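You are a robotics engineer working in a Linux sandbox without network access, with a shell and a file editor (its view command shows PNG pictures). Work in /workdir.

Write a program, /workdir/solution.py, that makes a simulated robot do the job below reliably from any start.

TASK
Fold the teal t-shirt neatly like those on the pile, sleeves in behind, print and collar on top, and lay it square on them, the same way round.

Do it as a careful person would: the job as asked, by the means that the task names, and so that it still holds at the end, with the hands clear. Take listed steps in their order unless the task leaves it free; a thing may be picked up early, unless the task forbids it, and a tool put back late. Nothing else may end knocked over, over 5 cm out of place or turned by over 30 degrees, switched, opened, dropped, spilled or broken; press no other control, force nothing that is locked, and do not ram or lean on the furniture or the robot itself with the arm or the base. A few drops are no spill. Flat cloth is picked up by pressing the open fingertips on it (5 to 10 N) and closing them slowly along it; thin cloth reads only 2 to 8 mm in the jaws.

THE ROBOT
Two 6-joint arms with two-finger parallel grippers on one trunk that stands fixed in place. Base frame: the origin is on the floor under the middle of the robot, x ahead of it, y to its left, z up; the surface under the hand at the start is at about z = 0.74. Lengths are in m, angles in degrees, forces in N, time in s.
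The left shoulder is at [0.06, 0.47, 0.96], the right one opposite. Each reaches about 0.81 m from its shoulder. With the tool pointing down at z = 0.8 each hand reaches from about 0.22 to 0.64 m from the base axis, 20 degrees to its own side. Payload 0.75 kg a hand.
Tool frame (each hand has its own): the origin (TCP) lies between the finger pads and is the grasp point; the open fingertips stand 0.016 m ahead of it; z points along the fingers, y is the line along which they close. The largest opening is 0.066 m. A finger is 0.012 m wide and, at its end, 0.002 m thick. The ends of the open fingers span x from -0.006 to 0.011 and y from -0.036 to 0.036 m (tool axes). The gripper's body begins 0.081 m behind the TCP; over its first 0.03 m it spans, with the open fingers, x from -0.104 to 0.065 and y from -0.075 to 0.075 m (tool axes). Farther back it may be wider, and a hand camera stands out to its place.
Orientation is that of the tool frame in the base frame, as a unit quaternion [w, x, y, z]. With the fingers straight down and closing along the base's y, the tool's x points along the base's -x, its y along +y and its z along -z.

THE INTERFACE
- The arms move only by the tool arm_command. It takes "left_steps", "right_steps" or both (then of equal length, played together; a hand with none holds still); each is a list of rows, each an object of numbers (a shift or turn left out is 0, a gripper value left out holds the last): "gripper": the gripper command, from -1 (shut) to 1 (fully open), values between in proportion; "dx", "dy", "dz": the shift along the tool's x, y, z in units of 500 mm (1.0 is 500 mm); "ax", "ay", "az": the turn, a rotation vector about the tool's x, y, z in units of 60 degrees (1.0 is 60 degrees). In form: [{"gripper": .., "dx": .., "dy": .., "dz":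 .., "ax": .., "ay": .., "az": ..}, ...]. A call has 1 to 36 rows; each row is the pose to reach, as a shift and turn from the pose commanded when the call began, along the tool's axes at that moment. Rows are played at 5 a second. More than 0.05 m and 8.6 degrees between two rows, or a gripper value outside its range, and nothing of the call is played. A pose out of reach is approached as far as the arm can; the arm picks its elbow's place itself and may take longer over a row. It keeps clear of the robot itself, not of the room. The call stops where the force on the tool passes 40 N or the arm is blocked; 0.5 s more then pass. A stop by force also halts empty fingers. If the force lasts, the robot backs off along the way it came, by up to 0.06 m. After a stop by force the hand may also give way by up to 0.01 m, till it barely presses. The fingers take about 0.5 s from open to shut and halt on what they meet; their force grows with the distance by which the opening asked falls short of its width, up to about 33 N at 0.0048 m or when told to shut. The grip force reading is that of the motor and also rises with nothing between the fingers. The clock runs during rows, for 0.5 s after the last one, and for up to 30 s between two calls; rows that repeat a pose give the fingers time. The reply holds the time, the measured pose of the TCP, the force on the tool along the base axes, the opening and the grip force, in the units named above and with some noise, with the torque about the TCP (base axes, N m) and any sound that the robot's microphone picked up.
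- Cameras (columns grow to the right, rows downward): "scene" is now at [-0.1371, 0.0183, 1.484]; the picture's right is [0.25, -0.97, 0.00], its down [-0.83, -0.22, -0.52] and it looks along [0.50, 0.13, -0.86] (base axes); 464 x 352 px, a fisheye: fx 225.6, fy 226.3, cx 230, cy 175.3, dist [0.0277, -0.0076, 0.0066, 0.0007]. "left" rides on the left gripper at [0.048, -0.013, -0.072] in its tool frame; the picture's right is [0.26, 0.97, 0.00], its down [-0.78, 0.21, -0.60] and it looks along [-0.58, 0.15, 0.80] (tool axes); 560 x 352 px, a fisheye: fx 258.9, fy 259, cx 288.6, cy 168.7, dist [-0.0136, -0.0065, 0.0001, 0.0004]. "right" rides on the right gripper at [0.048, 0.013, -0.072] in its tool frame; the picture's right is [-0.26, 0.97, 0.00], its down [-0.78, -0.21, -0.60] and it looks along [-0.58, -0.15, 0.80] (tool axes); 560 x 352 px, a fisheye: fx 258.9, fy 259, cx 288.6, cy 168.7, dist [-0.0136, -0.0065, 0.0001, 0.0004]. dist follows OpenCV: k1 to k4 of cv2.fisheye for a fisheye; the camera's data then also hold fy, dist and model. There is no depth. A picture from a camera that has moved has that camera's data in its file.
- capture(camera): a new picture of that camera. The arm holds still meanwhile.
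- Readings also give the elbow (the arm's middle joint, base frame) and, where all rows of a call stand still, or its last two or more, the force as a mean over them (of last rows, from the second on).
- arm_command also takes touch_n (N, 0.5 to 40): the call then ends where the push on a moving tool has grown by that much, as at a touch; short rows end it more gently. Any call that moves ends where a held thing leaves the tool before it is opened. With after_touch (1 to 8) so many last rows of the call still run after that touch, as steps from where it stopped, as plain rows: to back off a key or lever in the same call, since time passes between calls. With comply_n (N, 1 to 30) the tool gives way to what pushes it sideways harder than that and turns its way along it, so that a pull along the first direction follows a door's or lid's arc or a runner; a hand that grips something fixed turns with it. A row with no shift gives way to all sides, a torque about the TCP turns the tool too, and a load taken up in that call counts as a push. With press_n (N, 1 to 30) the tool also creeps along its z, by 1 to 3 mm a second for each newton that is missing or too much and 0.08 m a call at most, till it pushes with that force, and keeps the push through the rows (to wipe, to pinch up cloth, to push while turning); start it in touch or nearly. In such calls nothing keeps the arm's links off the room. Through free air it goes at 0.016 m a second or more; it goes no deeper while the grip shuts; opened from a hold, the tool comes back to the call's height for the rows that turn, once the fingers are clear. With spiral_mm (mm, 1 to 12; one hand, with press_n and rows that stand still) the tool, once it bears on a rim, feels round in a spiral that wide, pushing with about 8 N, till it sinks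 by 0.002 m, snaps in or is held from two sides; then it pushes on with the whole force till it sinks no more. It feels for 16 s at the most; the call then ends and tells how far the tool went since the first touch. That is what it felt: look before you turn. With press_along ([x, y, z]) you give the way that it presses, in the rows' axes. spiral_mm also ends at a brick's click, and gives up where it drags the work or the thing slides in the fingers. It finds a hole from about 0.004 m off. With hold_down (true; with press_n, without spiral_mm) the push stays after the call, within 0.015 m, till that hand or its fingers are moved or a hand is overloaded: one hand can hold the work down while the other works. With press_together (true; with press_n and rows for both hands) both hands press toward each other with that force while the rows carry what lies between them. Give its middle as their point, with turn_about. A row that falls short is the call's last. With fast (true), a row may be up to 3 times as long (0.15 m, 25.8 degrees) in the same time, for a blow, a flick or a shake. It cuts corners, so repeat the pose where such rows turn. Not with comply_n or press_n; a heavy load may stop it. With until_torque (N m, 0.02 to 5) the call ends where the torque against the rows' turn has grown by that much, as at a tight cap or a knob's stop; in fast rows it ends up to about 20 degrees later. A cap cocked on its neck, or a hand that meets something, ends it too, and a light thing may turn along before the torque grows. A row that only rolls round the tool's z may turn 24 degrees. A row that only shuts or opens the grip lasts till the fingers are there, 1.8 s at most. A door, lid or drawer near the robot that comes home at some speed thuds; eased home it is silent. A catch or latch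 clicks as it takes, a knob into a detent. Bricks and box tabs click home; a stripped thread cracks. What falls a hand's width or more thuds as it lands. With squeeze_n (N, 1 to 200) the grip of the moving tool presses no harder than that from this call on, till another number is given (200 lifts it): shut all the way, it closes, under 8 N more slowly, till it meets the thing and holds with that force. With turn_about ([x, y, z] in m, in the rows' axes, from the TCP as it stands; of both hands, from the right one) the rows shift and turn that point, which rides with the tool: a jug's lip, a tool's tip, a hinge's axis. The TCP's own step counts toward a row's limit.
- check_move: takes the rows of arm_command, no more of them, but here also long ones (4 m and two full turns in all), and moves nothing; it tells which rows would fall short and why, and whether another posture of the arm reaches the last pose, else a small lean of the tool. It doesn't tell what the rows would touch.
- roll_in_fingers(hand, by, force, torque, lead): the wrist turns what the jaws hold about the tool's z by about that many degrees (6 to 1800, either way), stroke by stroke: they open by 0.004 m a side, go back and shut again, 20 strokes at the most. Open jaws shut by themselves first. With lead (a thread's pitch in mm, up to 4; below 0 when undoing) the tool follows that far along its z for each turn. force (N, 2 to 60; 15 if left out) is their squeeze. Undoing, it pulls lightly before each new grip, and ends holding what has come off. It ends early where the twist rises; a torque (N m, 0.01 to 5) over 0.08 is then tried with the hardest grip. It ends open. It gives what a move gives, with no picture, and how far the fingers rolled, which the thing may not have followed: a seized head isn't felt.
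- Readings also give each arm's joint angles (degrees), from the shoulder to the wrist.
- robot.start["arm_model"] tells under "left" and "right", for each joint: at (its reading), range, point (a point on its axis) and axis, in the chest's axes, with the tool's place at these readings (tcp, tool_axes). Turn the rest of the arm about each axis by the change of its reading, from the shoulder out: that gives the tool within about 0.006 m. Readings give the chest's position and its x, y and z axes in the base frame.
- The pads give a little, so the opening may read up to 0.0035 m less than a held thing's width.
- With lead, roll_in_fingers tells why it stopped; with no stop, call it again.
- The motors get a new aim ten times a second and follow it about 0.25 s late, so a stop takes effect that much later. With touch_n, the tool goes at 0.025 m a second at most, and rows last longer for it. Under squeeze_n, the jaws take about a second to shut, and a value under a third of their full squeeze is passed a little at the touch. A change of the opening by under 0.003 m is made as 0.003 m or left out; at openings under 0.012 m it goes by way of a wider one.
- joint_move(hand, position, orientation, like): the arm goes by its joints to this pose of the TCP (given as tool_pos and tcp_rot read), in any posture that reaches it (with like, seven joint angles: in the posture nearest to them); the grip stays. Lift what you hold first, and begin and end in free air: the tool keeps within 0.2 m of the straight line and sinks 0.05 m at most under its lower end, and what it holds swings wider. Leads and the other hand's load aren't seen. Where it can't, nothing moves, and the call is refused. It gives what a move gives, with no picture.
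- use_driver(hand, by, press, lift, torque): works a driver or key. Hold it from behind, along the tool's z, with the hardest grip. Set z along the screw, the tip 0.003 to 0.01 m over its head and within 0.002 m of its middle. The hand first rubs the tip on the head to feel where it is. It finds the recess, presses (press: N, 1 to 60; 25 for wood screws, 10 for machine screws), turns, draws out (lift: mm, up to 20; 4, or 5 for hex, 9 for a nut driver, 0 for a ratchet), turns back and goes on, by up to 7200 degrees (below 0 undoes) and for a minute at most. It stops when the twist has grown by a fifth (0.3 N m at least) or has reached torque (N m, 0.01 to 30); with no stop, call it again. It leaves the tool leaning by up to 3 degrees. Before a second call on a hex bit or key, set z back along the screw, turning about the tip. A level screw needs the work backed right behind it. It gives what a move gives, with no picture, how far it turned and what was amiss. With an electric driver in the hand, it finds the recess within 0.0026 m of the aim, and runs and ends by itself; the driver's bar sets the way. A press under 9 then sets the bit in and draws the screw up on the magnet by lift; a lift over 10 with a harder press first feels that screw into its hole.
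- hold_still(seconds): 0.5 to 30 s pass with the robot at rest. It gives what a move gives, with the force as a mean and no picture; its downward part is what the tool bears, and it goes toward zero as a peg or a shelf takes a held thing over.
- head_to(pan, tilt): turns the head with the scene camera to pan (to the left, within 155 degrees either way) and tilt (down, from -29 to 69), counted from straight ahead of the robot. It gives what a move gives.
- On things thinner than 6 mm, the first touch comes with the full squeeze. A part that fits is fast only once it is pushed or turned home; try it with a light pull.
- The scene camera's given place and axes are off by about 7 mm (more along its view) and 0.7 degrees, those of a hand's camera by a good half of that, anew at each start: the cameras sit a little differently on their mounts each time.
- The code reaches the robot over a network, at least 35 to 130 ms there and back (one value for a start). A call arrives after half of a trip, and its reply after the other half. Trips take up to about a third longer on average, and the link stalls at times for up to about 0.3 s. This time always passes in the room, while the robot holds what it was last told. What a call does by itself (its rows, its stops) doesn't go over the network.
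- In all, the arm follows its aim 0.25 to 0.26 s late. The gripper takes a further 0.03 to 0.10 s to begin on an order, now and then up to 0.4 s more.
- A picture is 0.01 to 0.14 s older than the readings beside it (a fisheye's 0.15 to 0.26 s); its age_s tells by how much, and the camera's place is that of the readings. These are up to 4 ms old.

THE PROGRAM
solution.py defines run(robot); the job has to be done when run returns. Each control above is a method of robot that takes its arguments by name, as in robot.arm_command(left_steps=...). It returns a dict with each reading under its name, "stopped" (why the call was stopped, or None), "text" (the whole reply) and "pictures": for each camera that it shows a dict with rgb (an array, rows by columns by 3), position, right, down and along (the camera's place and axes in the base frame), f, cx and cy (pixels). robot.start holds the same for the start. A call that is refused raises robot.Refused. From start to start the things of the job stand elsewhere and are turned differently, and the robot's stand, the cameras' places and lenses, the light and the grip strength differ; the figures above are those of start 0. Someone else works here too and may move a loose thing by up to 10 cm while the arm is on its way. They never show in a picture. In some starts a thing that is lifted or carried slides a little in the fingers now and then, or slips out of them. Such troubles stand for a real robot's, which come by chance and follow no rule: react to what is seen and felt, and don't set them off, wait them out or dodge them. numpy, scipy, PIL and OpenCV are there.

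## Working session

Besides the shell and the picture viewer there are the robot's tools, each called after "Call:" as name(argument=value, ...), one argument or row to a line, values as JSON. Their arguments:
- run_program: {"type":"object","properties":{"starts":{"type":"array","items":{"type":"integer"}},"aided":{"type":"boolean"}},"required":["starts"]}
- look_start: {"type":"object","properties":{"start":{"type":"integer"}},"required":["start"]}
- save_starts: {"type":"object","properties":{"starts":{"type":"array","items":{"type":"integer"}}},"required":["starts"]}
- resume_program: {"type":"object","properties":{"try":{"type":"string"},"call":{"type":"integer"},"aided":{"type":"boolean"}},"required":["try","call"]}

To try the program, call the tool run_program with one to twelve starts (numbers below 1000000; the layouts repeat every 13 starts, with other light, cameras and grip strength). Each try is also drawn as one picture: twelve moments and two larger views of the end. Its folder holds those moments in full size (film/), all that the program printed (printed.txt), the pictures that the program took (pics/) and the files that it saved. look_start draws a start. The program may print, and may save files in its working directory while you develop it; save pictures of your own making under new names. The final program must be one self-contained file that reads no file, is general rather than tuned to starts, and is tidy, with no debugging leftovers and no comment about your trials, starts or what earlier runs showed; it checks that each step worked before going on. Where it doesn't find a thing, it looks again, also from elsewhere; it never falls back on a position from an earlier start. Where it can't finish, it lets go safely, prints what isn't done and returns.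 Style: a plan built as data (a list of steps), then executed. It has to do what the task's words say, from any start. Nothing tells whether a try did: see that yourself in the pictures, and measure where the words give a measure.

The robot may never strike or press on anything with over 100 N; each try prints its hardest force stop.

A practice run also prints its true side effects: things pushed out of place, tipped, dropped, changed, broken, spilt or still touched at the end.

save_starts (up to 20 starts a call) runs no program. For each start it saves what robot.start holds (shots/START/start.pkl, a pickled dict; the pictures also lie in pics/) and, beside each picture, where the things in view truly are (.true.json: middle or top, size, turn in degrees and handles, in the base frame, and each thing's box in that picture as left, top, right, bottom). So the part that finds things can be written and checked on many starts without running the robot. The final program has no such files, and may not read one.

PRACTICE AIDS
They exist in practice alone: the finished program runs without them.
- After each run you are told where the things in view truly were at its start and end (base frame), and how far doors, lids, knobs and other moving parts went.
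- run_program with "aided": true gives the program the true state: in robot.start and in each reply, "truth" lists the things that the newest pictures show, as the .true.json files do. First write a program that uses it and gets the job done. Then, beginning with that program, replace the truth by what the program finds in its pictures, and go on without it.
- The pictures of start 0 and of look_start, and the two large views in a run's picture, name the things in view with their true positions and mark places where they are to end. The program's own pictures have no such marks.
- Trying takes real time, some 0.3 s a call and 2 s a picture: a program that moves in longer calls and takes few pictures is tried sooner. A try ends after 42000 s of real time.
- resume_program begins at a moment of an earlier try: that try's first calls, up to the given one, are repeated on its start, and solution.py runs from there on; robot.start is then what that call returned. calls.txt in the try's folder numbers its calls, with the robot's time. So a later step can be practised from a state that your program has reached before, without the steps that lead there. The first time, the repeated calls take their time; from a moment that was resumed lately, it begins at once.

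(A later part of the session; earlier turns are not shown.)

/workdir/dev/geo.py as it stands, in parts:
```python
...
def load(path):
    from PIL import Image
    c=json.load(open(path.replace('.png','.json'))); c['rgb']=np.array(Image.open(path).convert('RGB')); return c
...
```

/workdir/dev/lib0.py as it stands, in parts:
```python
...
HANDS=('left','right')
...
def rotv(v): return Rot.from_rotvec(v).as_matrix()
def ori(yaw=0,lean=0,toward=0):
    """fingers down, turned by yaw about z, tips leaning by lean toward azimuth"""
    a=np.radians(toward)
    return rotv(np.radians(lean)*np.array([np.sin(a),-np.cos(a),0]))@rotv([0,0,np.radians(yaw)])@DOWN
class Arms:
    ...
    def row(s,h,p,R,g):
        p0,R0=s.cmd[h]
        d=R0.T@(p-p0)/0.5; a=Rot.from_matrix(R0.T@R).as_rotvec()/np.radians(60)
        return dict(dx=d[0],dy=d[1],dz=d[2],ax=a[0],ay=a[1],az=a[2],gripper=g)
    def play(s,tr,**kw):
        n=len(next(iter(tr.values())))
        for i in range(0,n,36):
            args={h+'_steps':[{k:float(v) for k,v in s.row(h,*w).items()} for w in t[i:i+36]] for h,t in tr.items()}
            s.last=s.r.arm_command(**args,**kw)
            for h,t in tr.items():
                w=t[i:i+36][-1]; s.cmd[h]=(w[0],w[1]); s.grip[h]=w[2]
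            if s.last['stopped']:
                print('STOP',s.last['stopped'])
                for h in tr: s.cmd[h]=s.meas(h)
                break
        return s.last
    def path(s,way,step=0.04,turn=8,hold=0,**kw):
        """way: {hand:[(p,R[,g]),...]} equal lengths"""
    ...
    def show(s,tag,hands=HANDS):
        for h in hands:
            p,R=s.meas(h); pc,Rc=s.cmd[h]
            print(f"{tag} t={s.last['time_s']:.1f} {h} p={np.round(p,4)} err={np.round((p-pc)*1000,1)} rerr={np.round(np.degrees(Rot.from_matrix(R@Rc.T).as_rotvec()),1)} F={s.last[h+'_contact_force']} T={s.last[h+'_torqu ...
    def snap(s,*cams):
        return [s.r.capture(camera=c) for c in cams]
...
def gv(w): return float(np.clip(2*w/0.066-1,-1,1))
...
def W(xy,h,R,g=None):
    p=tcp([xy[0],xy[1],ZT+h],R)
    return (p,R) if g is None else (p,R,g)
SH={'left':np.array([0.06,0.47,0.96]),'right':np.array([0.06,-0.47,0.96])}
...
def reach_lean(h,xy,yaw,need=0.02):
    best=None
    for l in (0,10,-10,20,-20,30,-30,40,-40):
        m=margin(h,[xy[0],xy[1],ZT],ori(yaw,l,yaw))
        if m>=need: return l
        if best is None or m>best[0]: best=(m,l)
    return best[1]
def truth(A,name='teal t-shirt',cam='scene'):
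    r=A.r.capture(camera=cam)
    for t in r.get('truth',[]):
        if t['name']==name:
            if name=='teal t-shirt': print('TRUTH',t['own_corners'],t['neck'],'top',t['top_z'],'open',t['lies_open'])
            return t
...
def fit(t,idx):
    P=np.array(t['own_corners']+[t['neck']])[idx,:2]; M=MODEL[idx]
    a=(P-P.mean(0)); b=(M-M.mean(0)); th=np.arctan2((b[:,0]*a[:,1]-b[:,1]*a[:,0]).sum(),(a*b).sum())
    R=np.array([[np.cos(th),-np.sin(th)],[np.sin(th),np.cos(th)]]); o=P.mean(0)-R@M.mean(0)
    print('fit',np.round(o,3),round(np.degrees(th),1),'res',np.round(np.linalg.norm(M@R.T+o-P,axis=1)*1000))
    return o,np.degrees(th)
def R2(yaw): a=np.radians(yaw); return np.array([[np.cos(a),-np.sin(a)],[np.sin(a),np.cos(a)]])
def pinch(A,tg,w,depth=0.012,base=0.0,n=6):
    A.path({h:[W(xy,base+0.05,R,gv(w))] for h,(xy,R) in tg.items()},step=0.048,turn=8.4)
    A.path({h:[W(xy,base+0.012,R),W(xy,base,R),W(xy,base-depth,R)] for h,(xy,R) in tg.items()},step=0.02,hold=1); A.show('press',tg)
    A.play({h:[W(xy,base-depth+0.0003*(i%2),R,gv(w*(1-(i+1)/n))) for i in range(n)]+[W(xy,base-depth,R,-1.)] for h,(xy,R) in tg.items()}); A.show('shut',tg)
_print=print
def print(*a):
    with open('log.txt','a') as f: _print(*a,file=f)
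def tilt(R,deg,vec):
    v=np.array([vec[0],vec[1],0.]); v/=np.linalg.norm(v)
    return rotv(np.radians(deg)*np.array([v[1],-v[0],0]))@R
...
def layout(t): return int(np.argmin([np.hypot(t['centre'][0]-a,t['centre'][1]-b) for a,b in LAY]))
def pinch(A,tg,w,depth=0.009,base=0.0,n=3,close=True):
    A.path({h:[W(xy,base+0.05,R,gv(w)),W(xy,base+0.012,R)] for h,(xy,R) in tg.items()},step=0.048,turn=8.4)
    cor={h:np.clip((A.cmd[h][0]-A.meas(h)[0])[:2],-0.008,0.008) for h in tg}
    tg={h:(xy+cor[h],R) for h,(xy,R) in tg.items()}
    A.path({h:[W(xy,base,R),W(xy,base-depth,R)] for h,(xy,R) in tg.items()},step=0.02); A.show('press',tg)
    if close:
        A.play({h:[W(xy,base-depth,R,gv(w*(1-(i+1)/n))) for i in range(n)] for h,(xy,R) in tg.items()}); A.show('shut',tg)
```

View /workdir/dev/t.png

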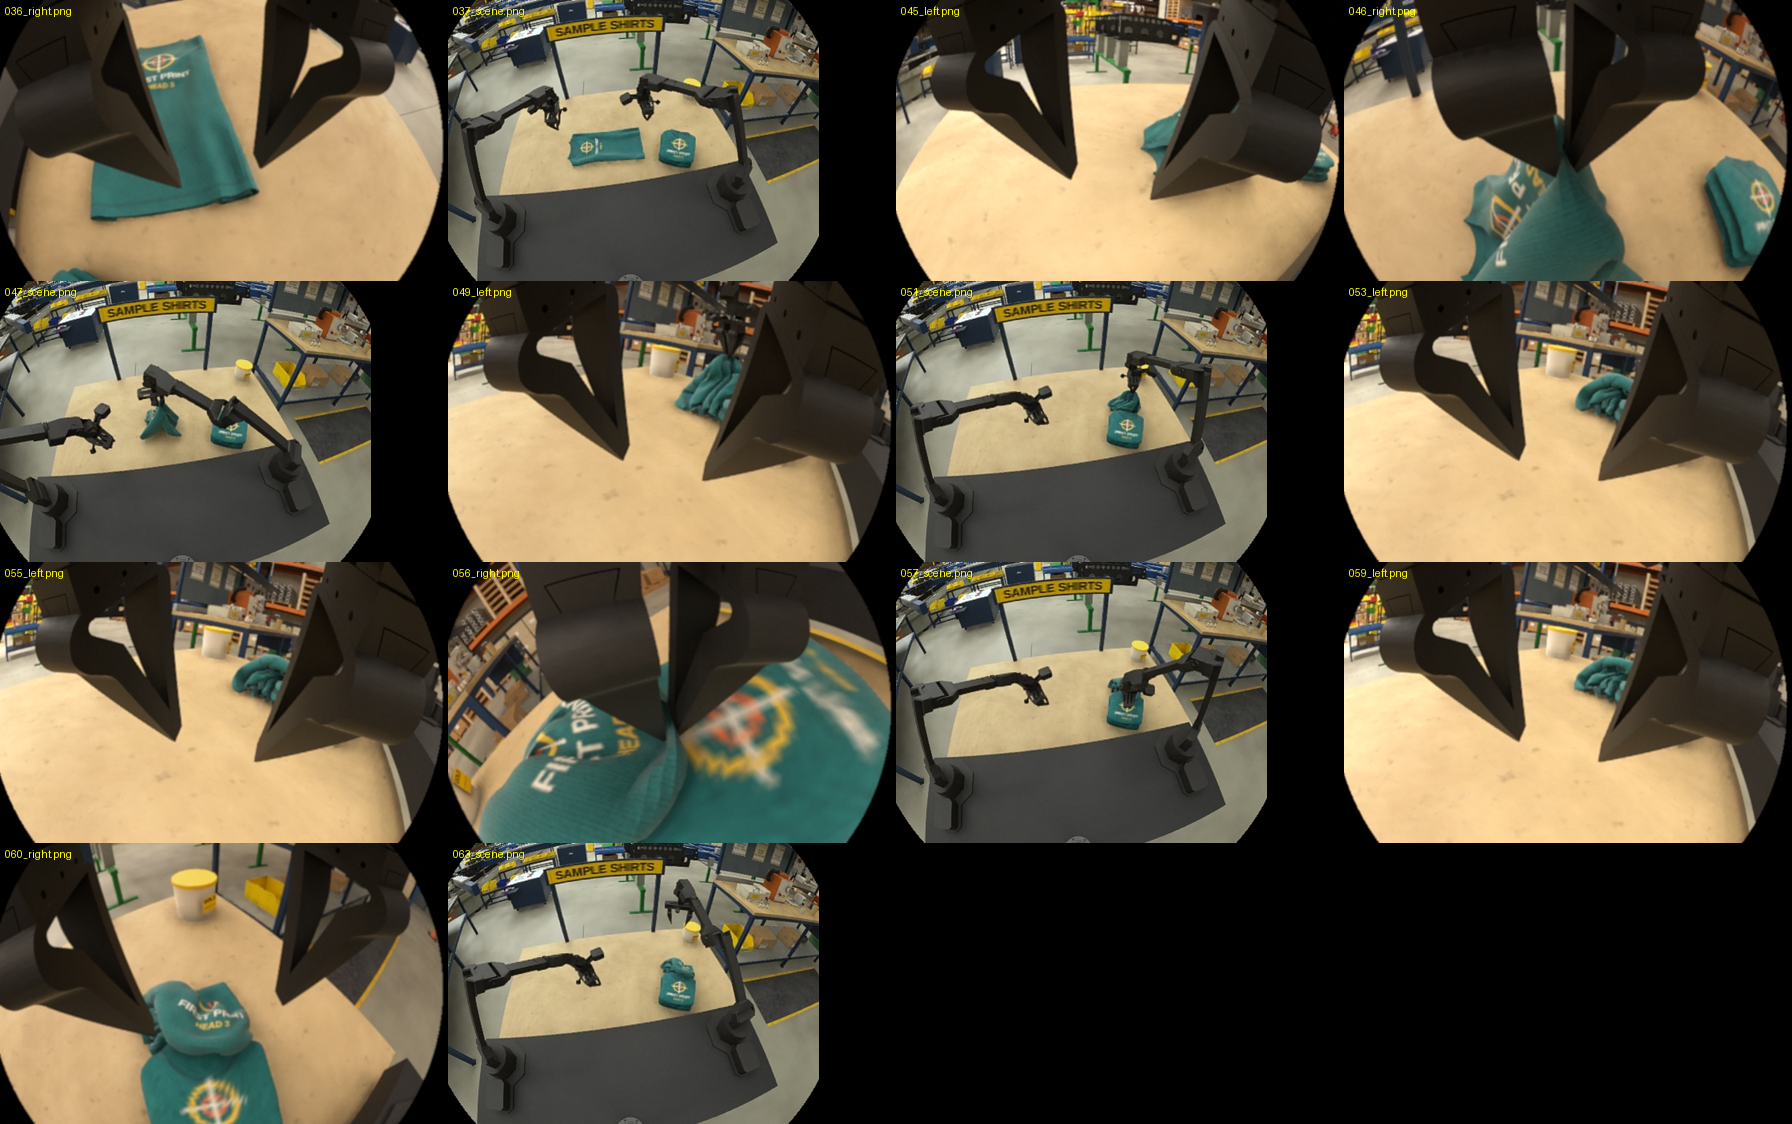

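```bash
cd /workdir
python3 - <<'E'
s=open('/workdir/dev/lib0.py').read()
s=s.replace("""            if s.last['stopped']:
                print('STOP',s.last['stopped'])
""","""            bad=s.last['stopped'] or [(k,v) for k,v in s.last.items() if 'out of reach' in k]
            if bad:
                print('STOP',bad); _print('STOP',str(bad)[:150])
""")
s+='''
def ik(h,p,R):
    Wp=p-R[:,2]*0.2-SH[h]; r=np.hypot(Wp[0],Wp[1]); D=np.hypot(r,Wp[2]); a,b=0.306,0.300
    if D>a+b-0.003: return None
    phi=np.arctan2(Wp[1],Wp[0]); el=np.arctan2(r,Wp[2])
    t1=el-np.arccos((a*a+D*D-b*b)/(2*a*D)); t2=el+np.arccos((b*b+D*D-a*a)/(2*b*D))
    al,q6,be=Rot.from_matrix((rotv([0,0,phi])@rotv([0,t2,0])).T@R).as_euler('ZYZ',degrees=True)
    q2=np.degrees(t1)-11.2
    return np.array([np.degrees(phi),q2,np.degrees(t2)-q2,al,q6,be])
LO=np.array([-175,-104,2,-175,5,-175]); HI=np.array([175,70,178,175,126,175])
def roll(A,to):
    n=int(np.ceil(max(abs(v) for v in to.values())/23.))
    A.play({h:[(A.cmd[h][0],A.cmd[h][1]@rotv([0,0,-np.radians(v)*(i+1)/n]),A.grip[h]) for i in range(n)] for h,v in to.items()})
'''
open('/workdir/dev/lib0.py','w').write(s)
E
cat > dev/e5.py <<'E'
MOCK=False
def seen(A,idx,expect):
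    t=truth(A)
    return expect if MOCK else fit(t,idx)
def slide(A,o,yaw,G,c1,yaw1,Y,bulge,w=0.04):
    C=np.array([0.195,0]); c0=o+R2(yaw)@C
    def at(h,c,y,e=0): return c+R2(y)@((G[h]-C)*(1+e))
    L0={h:reach_lean(h,at(h,c0,yaw),yaw,0.015) for h in HANDS}; L1={h:reach_lean(h,at(h,c1,yaw1,0.06),yaw1,0.015) for h in HANDS}; print(L0,L1)
    pinch(A,{h:(at(h,c0,yaw),ori(yaw+Y[h],L0[h],yaw)) for h in HANDS},w,close=False,depth=0.007)
    way={h:[] for h in HANDS}
    for s in np.linspace(0,1,int(abs(yaw1-yaw)/6)+3)[1:]:
        y=yaw+(yaw1-yaw)*s; c=c0+(c1-c0)*s+np.sin(np.pi*s)*np.array(bulge)
        for h in HANDS: way[h].append(W(at(h,c,y,0.03+0.03*s),-0.005,ori(y+Y[h],L0[h]+(L1[h]-L0[h])*s,y)))
    A.path(way); A.show('turned')
    A.path({h:[W(at(h,c1,yaw1,0.06),0.05,ori(yaw1+Y[h],L1[h],yaw1))] for h in HANDS},step=0.03)
def fold(A,P,B,d,w,H,S,lean_top,lean_end,over,shift=np.zeros(2),base=0.0):
    pinch(A,{h:(P[h],B[h]) for h in HANDS},w,n=1,base=base)
    u=P['left']-P['right']; u/=np.linalg.norm(u); T={'left':u*0.002,'right':-u*0.002}
    A.path({h:[W(P[h]+T[h]-d*0.01,0.03,B[h]),W(P[h]+T[h]-d*S+shift,H+0.012,tilt(B[h],lean_top,-d))] for h in HANDS},step=0.03); A.show('top')
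    truth(A)
    P={h:P[h]+shift for h in HANDS}; E={h:tilt(B[h],lean_end,-d) for h in HANDS}
    A.path({h:[W(P[h]+T[h]+d*(-S+(S+over)*0.5),H*0.62,tilt(B[h],lean_top,-d)),W(P[h]+T[h]+d*over,0.008+base*2,E[h])] for h in HANDS},step=0.025); A.show('down')
    A.path({h:[W(P[h]+d*over,0.008+base*2,E[h],gv(0.018+base*2)),W(P[h]+d*(over+0.01),0.05+base*2,E[h]),W(P[h]+(u*0.08 if h=='left' else -u*0.05),0.14,B[h],gv(w))] for h in HANDS},step=0.04)
    A.snap('right')
    return (P['left']+P['right'])/2+d*over
def side_fold(A,o,yaw,side,over,le):
    R=R2(yaw); d=R@np.array([0,side])
    P={'left':o+R@[0.335,0.09*side],'right':o+R@[0.035,0.09*side]}; Y={'left':-180,'right':0}
    B={h:ori(yaw+Y[h],reach_lean(h,P[h]+d*over*(side<0),yaw,0.01),yaw) for h in HANDS}
    return fold(A,P,B,d,0.04,0.145,0.14,25,le,over)
def run(robot):
    A=Arms(robot); t0=time.time()
    robot.head_to(pan=-10,tilt=52)
    t=truth(A); o,yaw=fit(t,[0,1,2,3,4]); k=layout(t)
    #   mode, half-fold opening, transfer opening, offset inside edge, beyond
    V={0:('same',0.04,0.04,0.012,0.03),
       1:('same',0.055,0.06,0.02,0.03),
       2:('same',0.04,0.05,0.03,0.06),
       3:('flip',0.04,0.04,0.012,0.03),
       4:('flip',0.055,0.06,0.02,0.03),
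       5:('flip',0.04,0.05,0.03,0.0),
       6:('side',0.04,0.05,0.015,0),
       7:('side',0.055,0.066,0.03,0),
       8:('flip',0.05,0.066,0.012,0.03),
       10:('same',0.05,0.066,0.012,0.0),
       11:('side',0.05,0.066,0.015,0),
       12:('flip',0.05,0.05,0.02,0.06)}[k]
    print('variant',k,V); mode,w2,w3,inside,beyond=V
    slide(A,o,yaw,{'left':np.array([0.26,0.125]),'right':np.array([0.10,-0.09])},np.array([0.46,0.02]),93,{'left':0,'right':0},[0.02,0.04])
    A.path({h:[W([0.38,0.27 if h=='left' else -0.2],0.14,ori(90))] for h in HANDS},step=0.045); roll(A,{'left':-180})
    o,yaw=seen(A,[0,1,2,3,4],(np.array([0.46,-0.175]),90))
    side_fold(A,o,yaw,1,0.06,20)
    o,yaw=seen(A,[1,2,4],(np.array([0.40,-0.175]),90))
    side_fold(A,o,yaw,-1,0.04,0)
    def strip(expect):
        t=truth(A)
        if MOCK: return expect
        c=np.array(t['own_corners'])[:,:2]; hem=(c[0]+c[1])/2; u=np.array(t['neck'][:2])-hem; u/=np.linalg.norm(u)
        return np.array(t['neck'][:2])-u*0.385,np.degrees(np.arctan2(u[1],u[0]))
    o,yaw=strip((np.array([0.43,-0.175]),90))
    roll(A,{'left':180})
    slide(A,o,yaw,{'left':np.array([0.28,0.01]),'right':np.array([0.07,-0.01])},np.array([0.45,0.02]),8,{'left':0,'right':0},[0.0,0.02],w=0.06)
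    A.path({h:[W([0.42,0.2 if h=='left' else -0.18],0.14,ori(0))] for h in HANDS},step=0.045); roll(A,{'left':-85,'right':90})
    o,yaw=strip((np.array([0.257,-0.007]),8))
    pile=[x for x in robot.capture(camera='scene').get('truth',[])+robot.start.get('truth',[]) if x['name'].startswith('folded') and x['centre'][2]>0.78]
    pile=pile[0] if pile else dict(centre=[0.517,-0.494],yaw=-90)
    pc=np.array(pile['centre'][:2]); py=pile['yaw']+90; pu,pv=R2(py).T
    u,v=R2(yaw).T; mid=o+u*0.18
    P={'left':mid+v*0.063,'right':mid-v*0.063}; B={'left':ori(yaw-90,35,yaw-90),'right':ori(yaw+90,35,yaw+90)}
    shift=np.array([0,max(-0.03,pc[1]+0.33)-mid[1]])
    d=u if mode=='flip' else -u
    edge=fold(A,P,B,d,w2,0.20 if mode=='flip' else 0.18,0.16 if mode=='flip' else 0.13,10,5,0.04 if mode=='flip' else 0.07,shift,base=0.003)+d*0.012
    A.path({'left':[W([0.36,0.2],0.16,ori(-70,20,-70))],'right':[W([0.4,-0.22],0.16,ori(90,10,90))]},step=0.048,turn=8.4)
    truth(A); A.snap('left','right')
    look=W([0.36,0.03],0.13,ori(-80,30,-80))
    if mode=='side':
        Q=edge+u*0.09-v*(0.09-inside); roll(A,{'right':-90+yaw})
        L=reach_lean('right',Q,yaw,0.02); B=ori(yaw,L,yaw); E=ori(py,L,py)
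        pinch(A,{'right':(Q,B)},w3,n=2); A.snap('right')
        s1=pc-pv*(0.09-inside*0.7)-pu*0.01; s0=s1+pv*0.2
        A.path({'right':[W(Q-v*0.01,0.04,B),W(s0,0.13,E)]},step=0.02,turn=6); A.snap('right'); truth(A)
        A.path({'left':[look],'right':[W((s0+s1)/2,0.11,E)]},step=0.02); A.snap('left'); truth(A)
        A.path({'right':[W(s1,0.06+0.015,E)]},step=0.02); out=-pv
    else:
        Q=edge-d*inside; L=reach_lean('right',Q,yaw+90,0.015); B=ori(yaw+90,L,yaw+90); E=ori(py+90,L,py+90); print('lean',L)
        pinch(A,{'right':(Q,B)},w3,n=2); A.snap('right')
        A.path({'right':[W(Q,0.04,B),W(Q-d*0.05-v*0.04,0.15,B)]},step=0.025); A.snap('left'); A.show('half')
        s0=pc+pu*(0.1+beyond); s1=pc-pu*0.09
        A.path({'right':[W([0.42,Q[1]-0.12],0.27,B)]},step=0.025); A.snap('left'); truth(A)
        A.path({'left':[look]*2,'right':[W(s0,0.28,E),W(s0,0.06+0.175,E)]},step=0.03,turn=6); A.show('over')
        A.snap('left'); truth(A)
        A.path({'right':[W((s0+s1)/2,0.06+0.10,E)]},step=0.02); A.snap('left')
        A.path({'right':[W(s1,0.06+0.015,E)]},step=0.02); out=-pu
    A.show('laid'); A.snap('left','right')
    A.path({'right':[W(s1,0.06+0.015,E,gv(0.03)),W(s1+out*0.01,0.06+0.07,E),W(pc+[0.02,-0.1],0.22,ori(py+70),1.)]},step=0.04); A.snap('left','right')
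    A.path({'right':[W(pc+[0.17,-0.03],0.3,ori(py+70))]},step=0.048); truth(A)
    _print('wall',round(time.time()-t0))
E
cat > dev/mock.py <<'E'
import sys,pickle,json,os,numpy as np
src=open('/workdir/solution.py').read(); G={}; exec(src,G); G['MOCK']=True; G['print']=lambda *a:None
from scipy.spatial.transform import Rotation as Rot
class Mock:
    def __init__(s,k):
        s.k=k; s.start=pickle.load(open(f'/workdir/shots/{k}/start.pkl','rb')); s.tr=json.load(open(f'/workdir/shots/{k}/pics/000_scene.true.json'))['things']; s.start['truth']=s.tr
        s.st=dict(s.start); s.n=0; s.t=0; s.q={}
        s.c={h:(np.array(s.st[h+'_tool_pos']),G['quat_R'](s.st[h+'_tcp_rot'])) for h in ('left','right')}
    def head_to(s,**k): return s.st
    def capture(s,**k): return dict(truth=s.tr)
    def arm_command(s,**kw):
        s.n+=1; s.t+=0.6+0.2*max(len(v) for k,v in kw.items() if k.endswith('steps'))
        for h in ('left','right'):
            if h+'_steps' not in kw: continue
            p0,R0=s.c[h]; pp,Rp=p0,R0; msg=None
            for i,r in enumerate(kw[h+'_steps']):
                p=p0+R0@np.array([r['dx'],r['dy'],r['dz']])*0.5; R=R0@Rot.from_rotvec(np.array([r['ax'],r['ay'],r['az']])*np.radians(60)).as_matrix()
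                dv=np.degrees(Rot.from_matrix(Rp.T@R).as_rotvec()); dp=np.linalg.norm(p-pp)
                if dp>0.05 or np.linalg.norm(dv)>(24 if dp<1e-6 and np.hypot(dv[0],dv[1])<1e-3 else 8.6): msg=('step',dp,dv)
                q=G['ik'](h,p,R)
                if q is None: msg=('far',np.round(p,3))
                elif (q<G['LO']+2).any() or (q>G['HI']-2).any() or (h in s.q and abs(q-s.q[h]).max()>60): msg=('limit',np.round(p,3),np.round(q))
                if q is not None: s.q[h]=q
                pp,Rp=p,R
            if msg:
                f=sys._getframe(); ls=[]
                while f: 
                    if f.f_code.co_filename=='<string>' and f.f_code.co_name not in('play','path'): ls.append(f'{f.f_code.co_name}:{f.f_lineno}')
                    f=f.f_back
                print(s.k,'call',s.n,h,msg,ls)
            s.c[h]=(p,R); s.st[h+'_tool_pos']=list(p); s.st[h+'_tcp_rot']=list(np.roll(Rot.from_matrix(R).as_quat(),1))
        return dict(s.st)
for k in map(int,sys.argv[1:]):
    m=Mock(k); G['_print']=lambda *a,**k:None; G['run'](m); print(k,'time',round(m.t),end='; ')
E
cat dev/lib0.py dev/e5.py > solution.py; python3 dev/mock.py 0 1 2 3 4 5 6 7 8 10 11 12
```

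```text
0 time 75; 1 time 76; 2 time 76; 3 call 42 right ('far', array([ 0.625, -0.512,  1.058])) ['run:217']
3 time 77; 4 time 77; 5 time 77; 6 time 75; 7 time 75; 8 time 76; 10 time 75; 11 call 41 right ('far', array([ 0.688, -0.522,  1.058])) ['run:217']
11 time 76; 12 time 76; 
```

```bash
cd /workdir; sed -i 's/W(pc+\[0.17,-0.03\],0.3,ori(py+70))/W([0.52,-0.58],0.3,ori(py+70))/' dev/e5.py; cat dev/lib0.py dev/e5.py > solution.py; python3 dev/mock.py 0 3 10 11 12
```

```text
0 time 75; 3 time 77; 10 time 75; 11 time 75; 12 time 76; 
```

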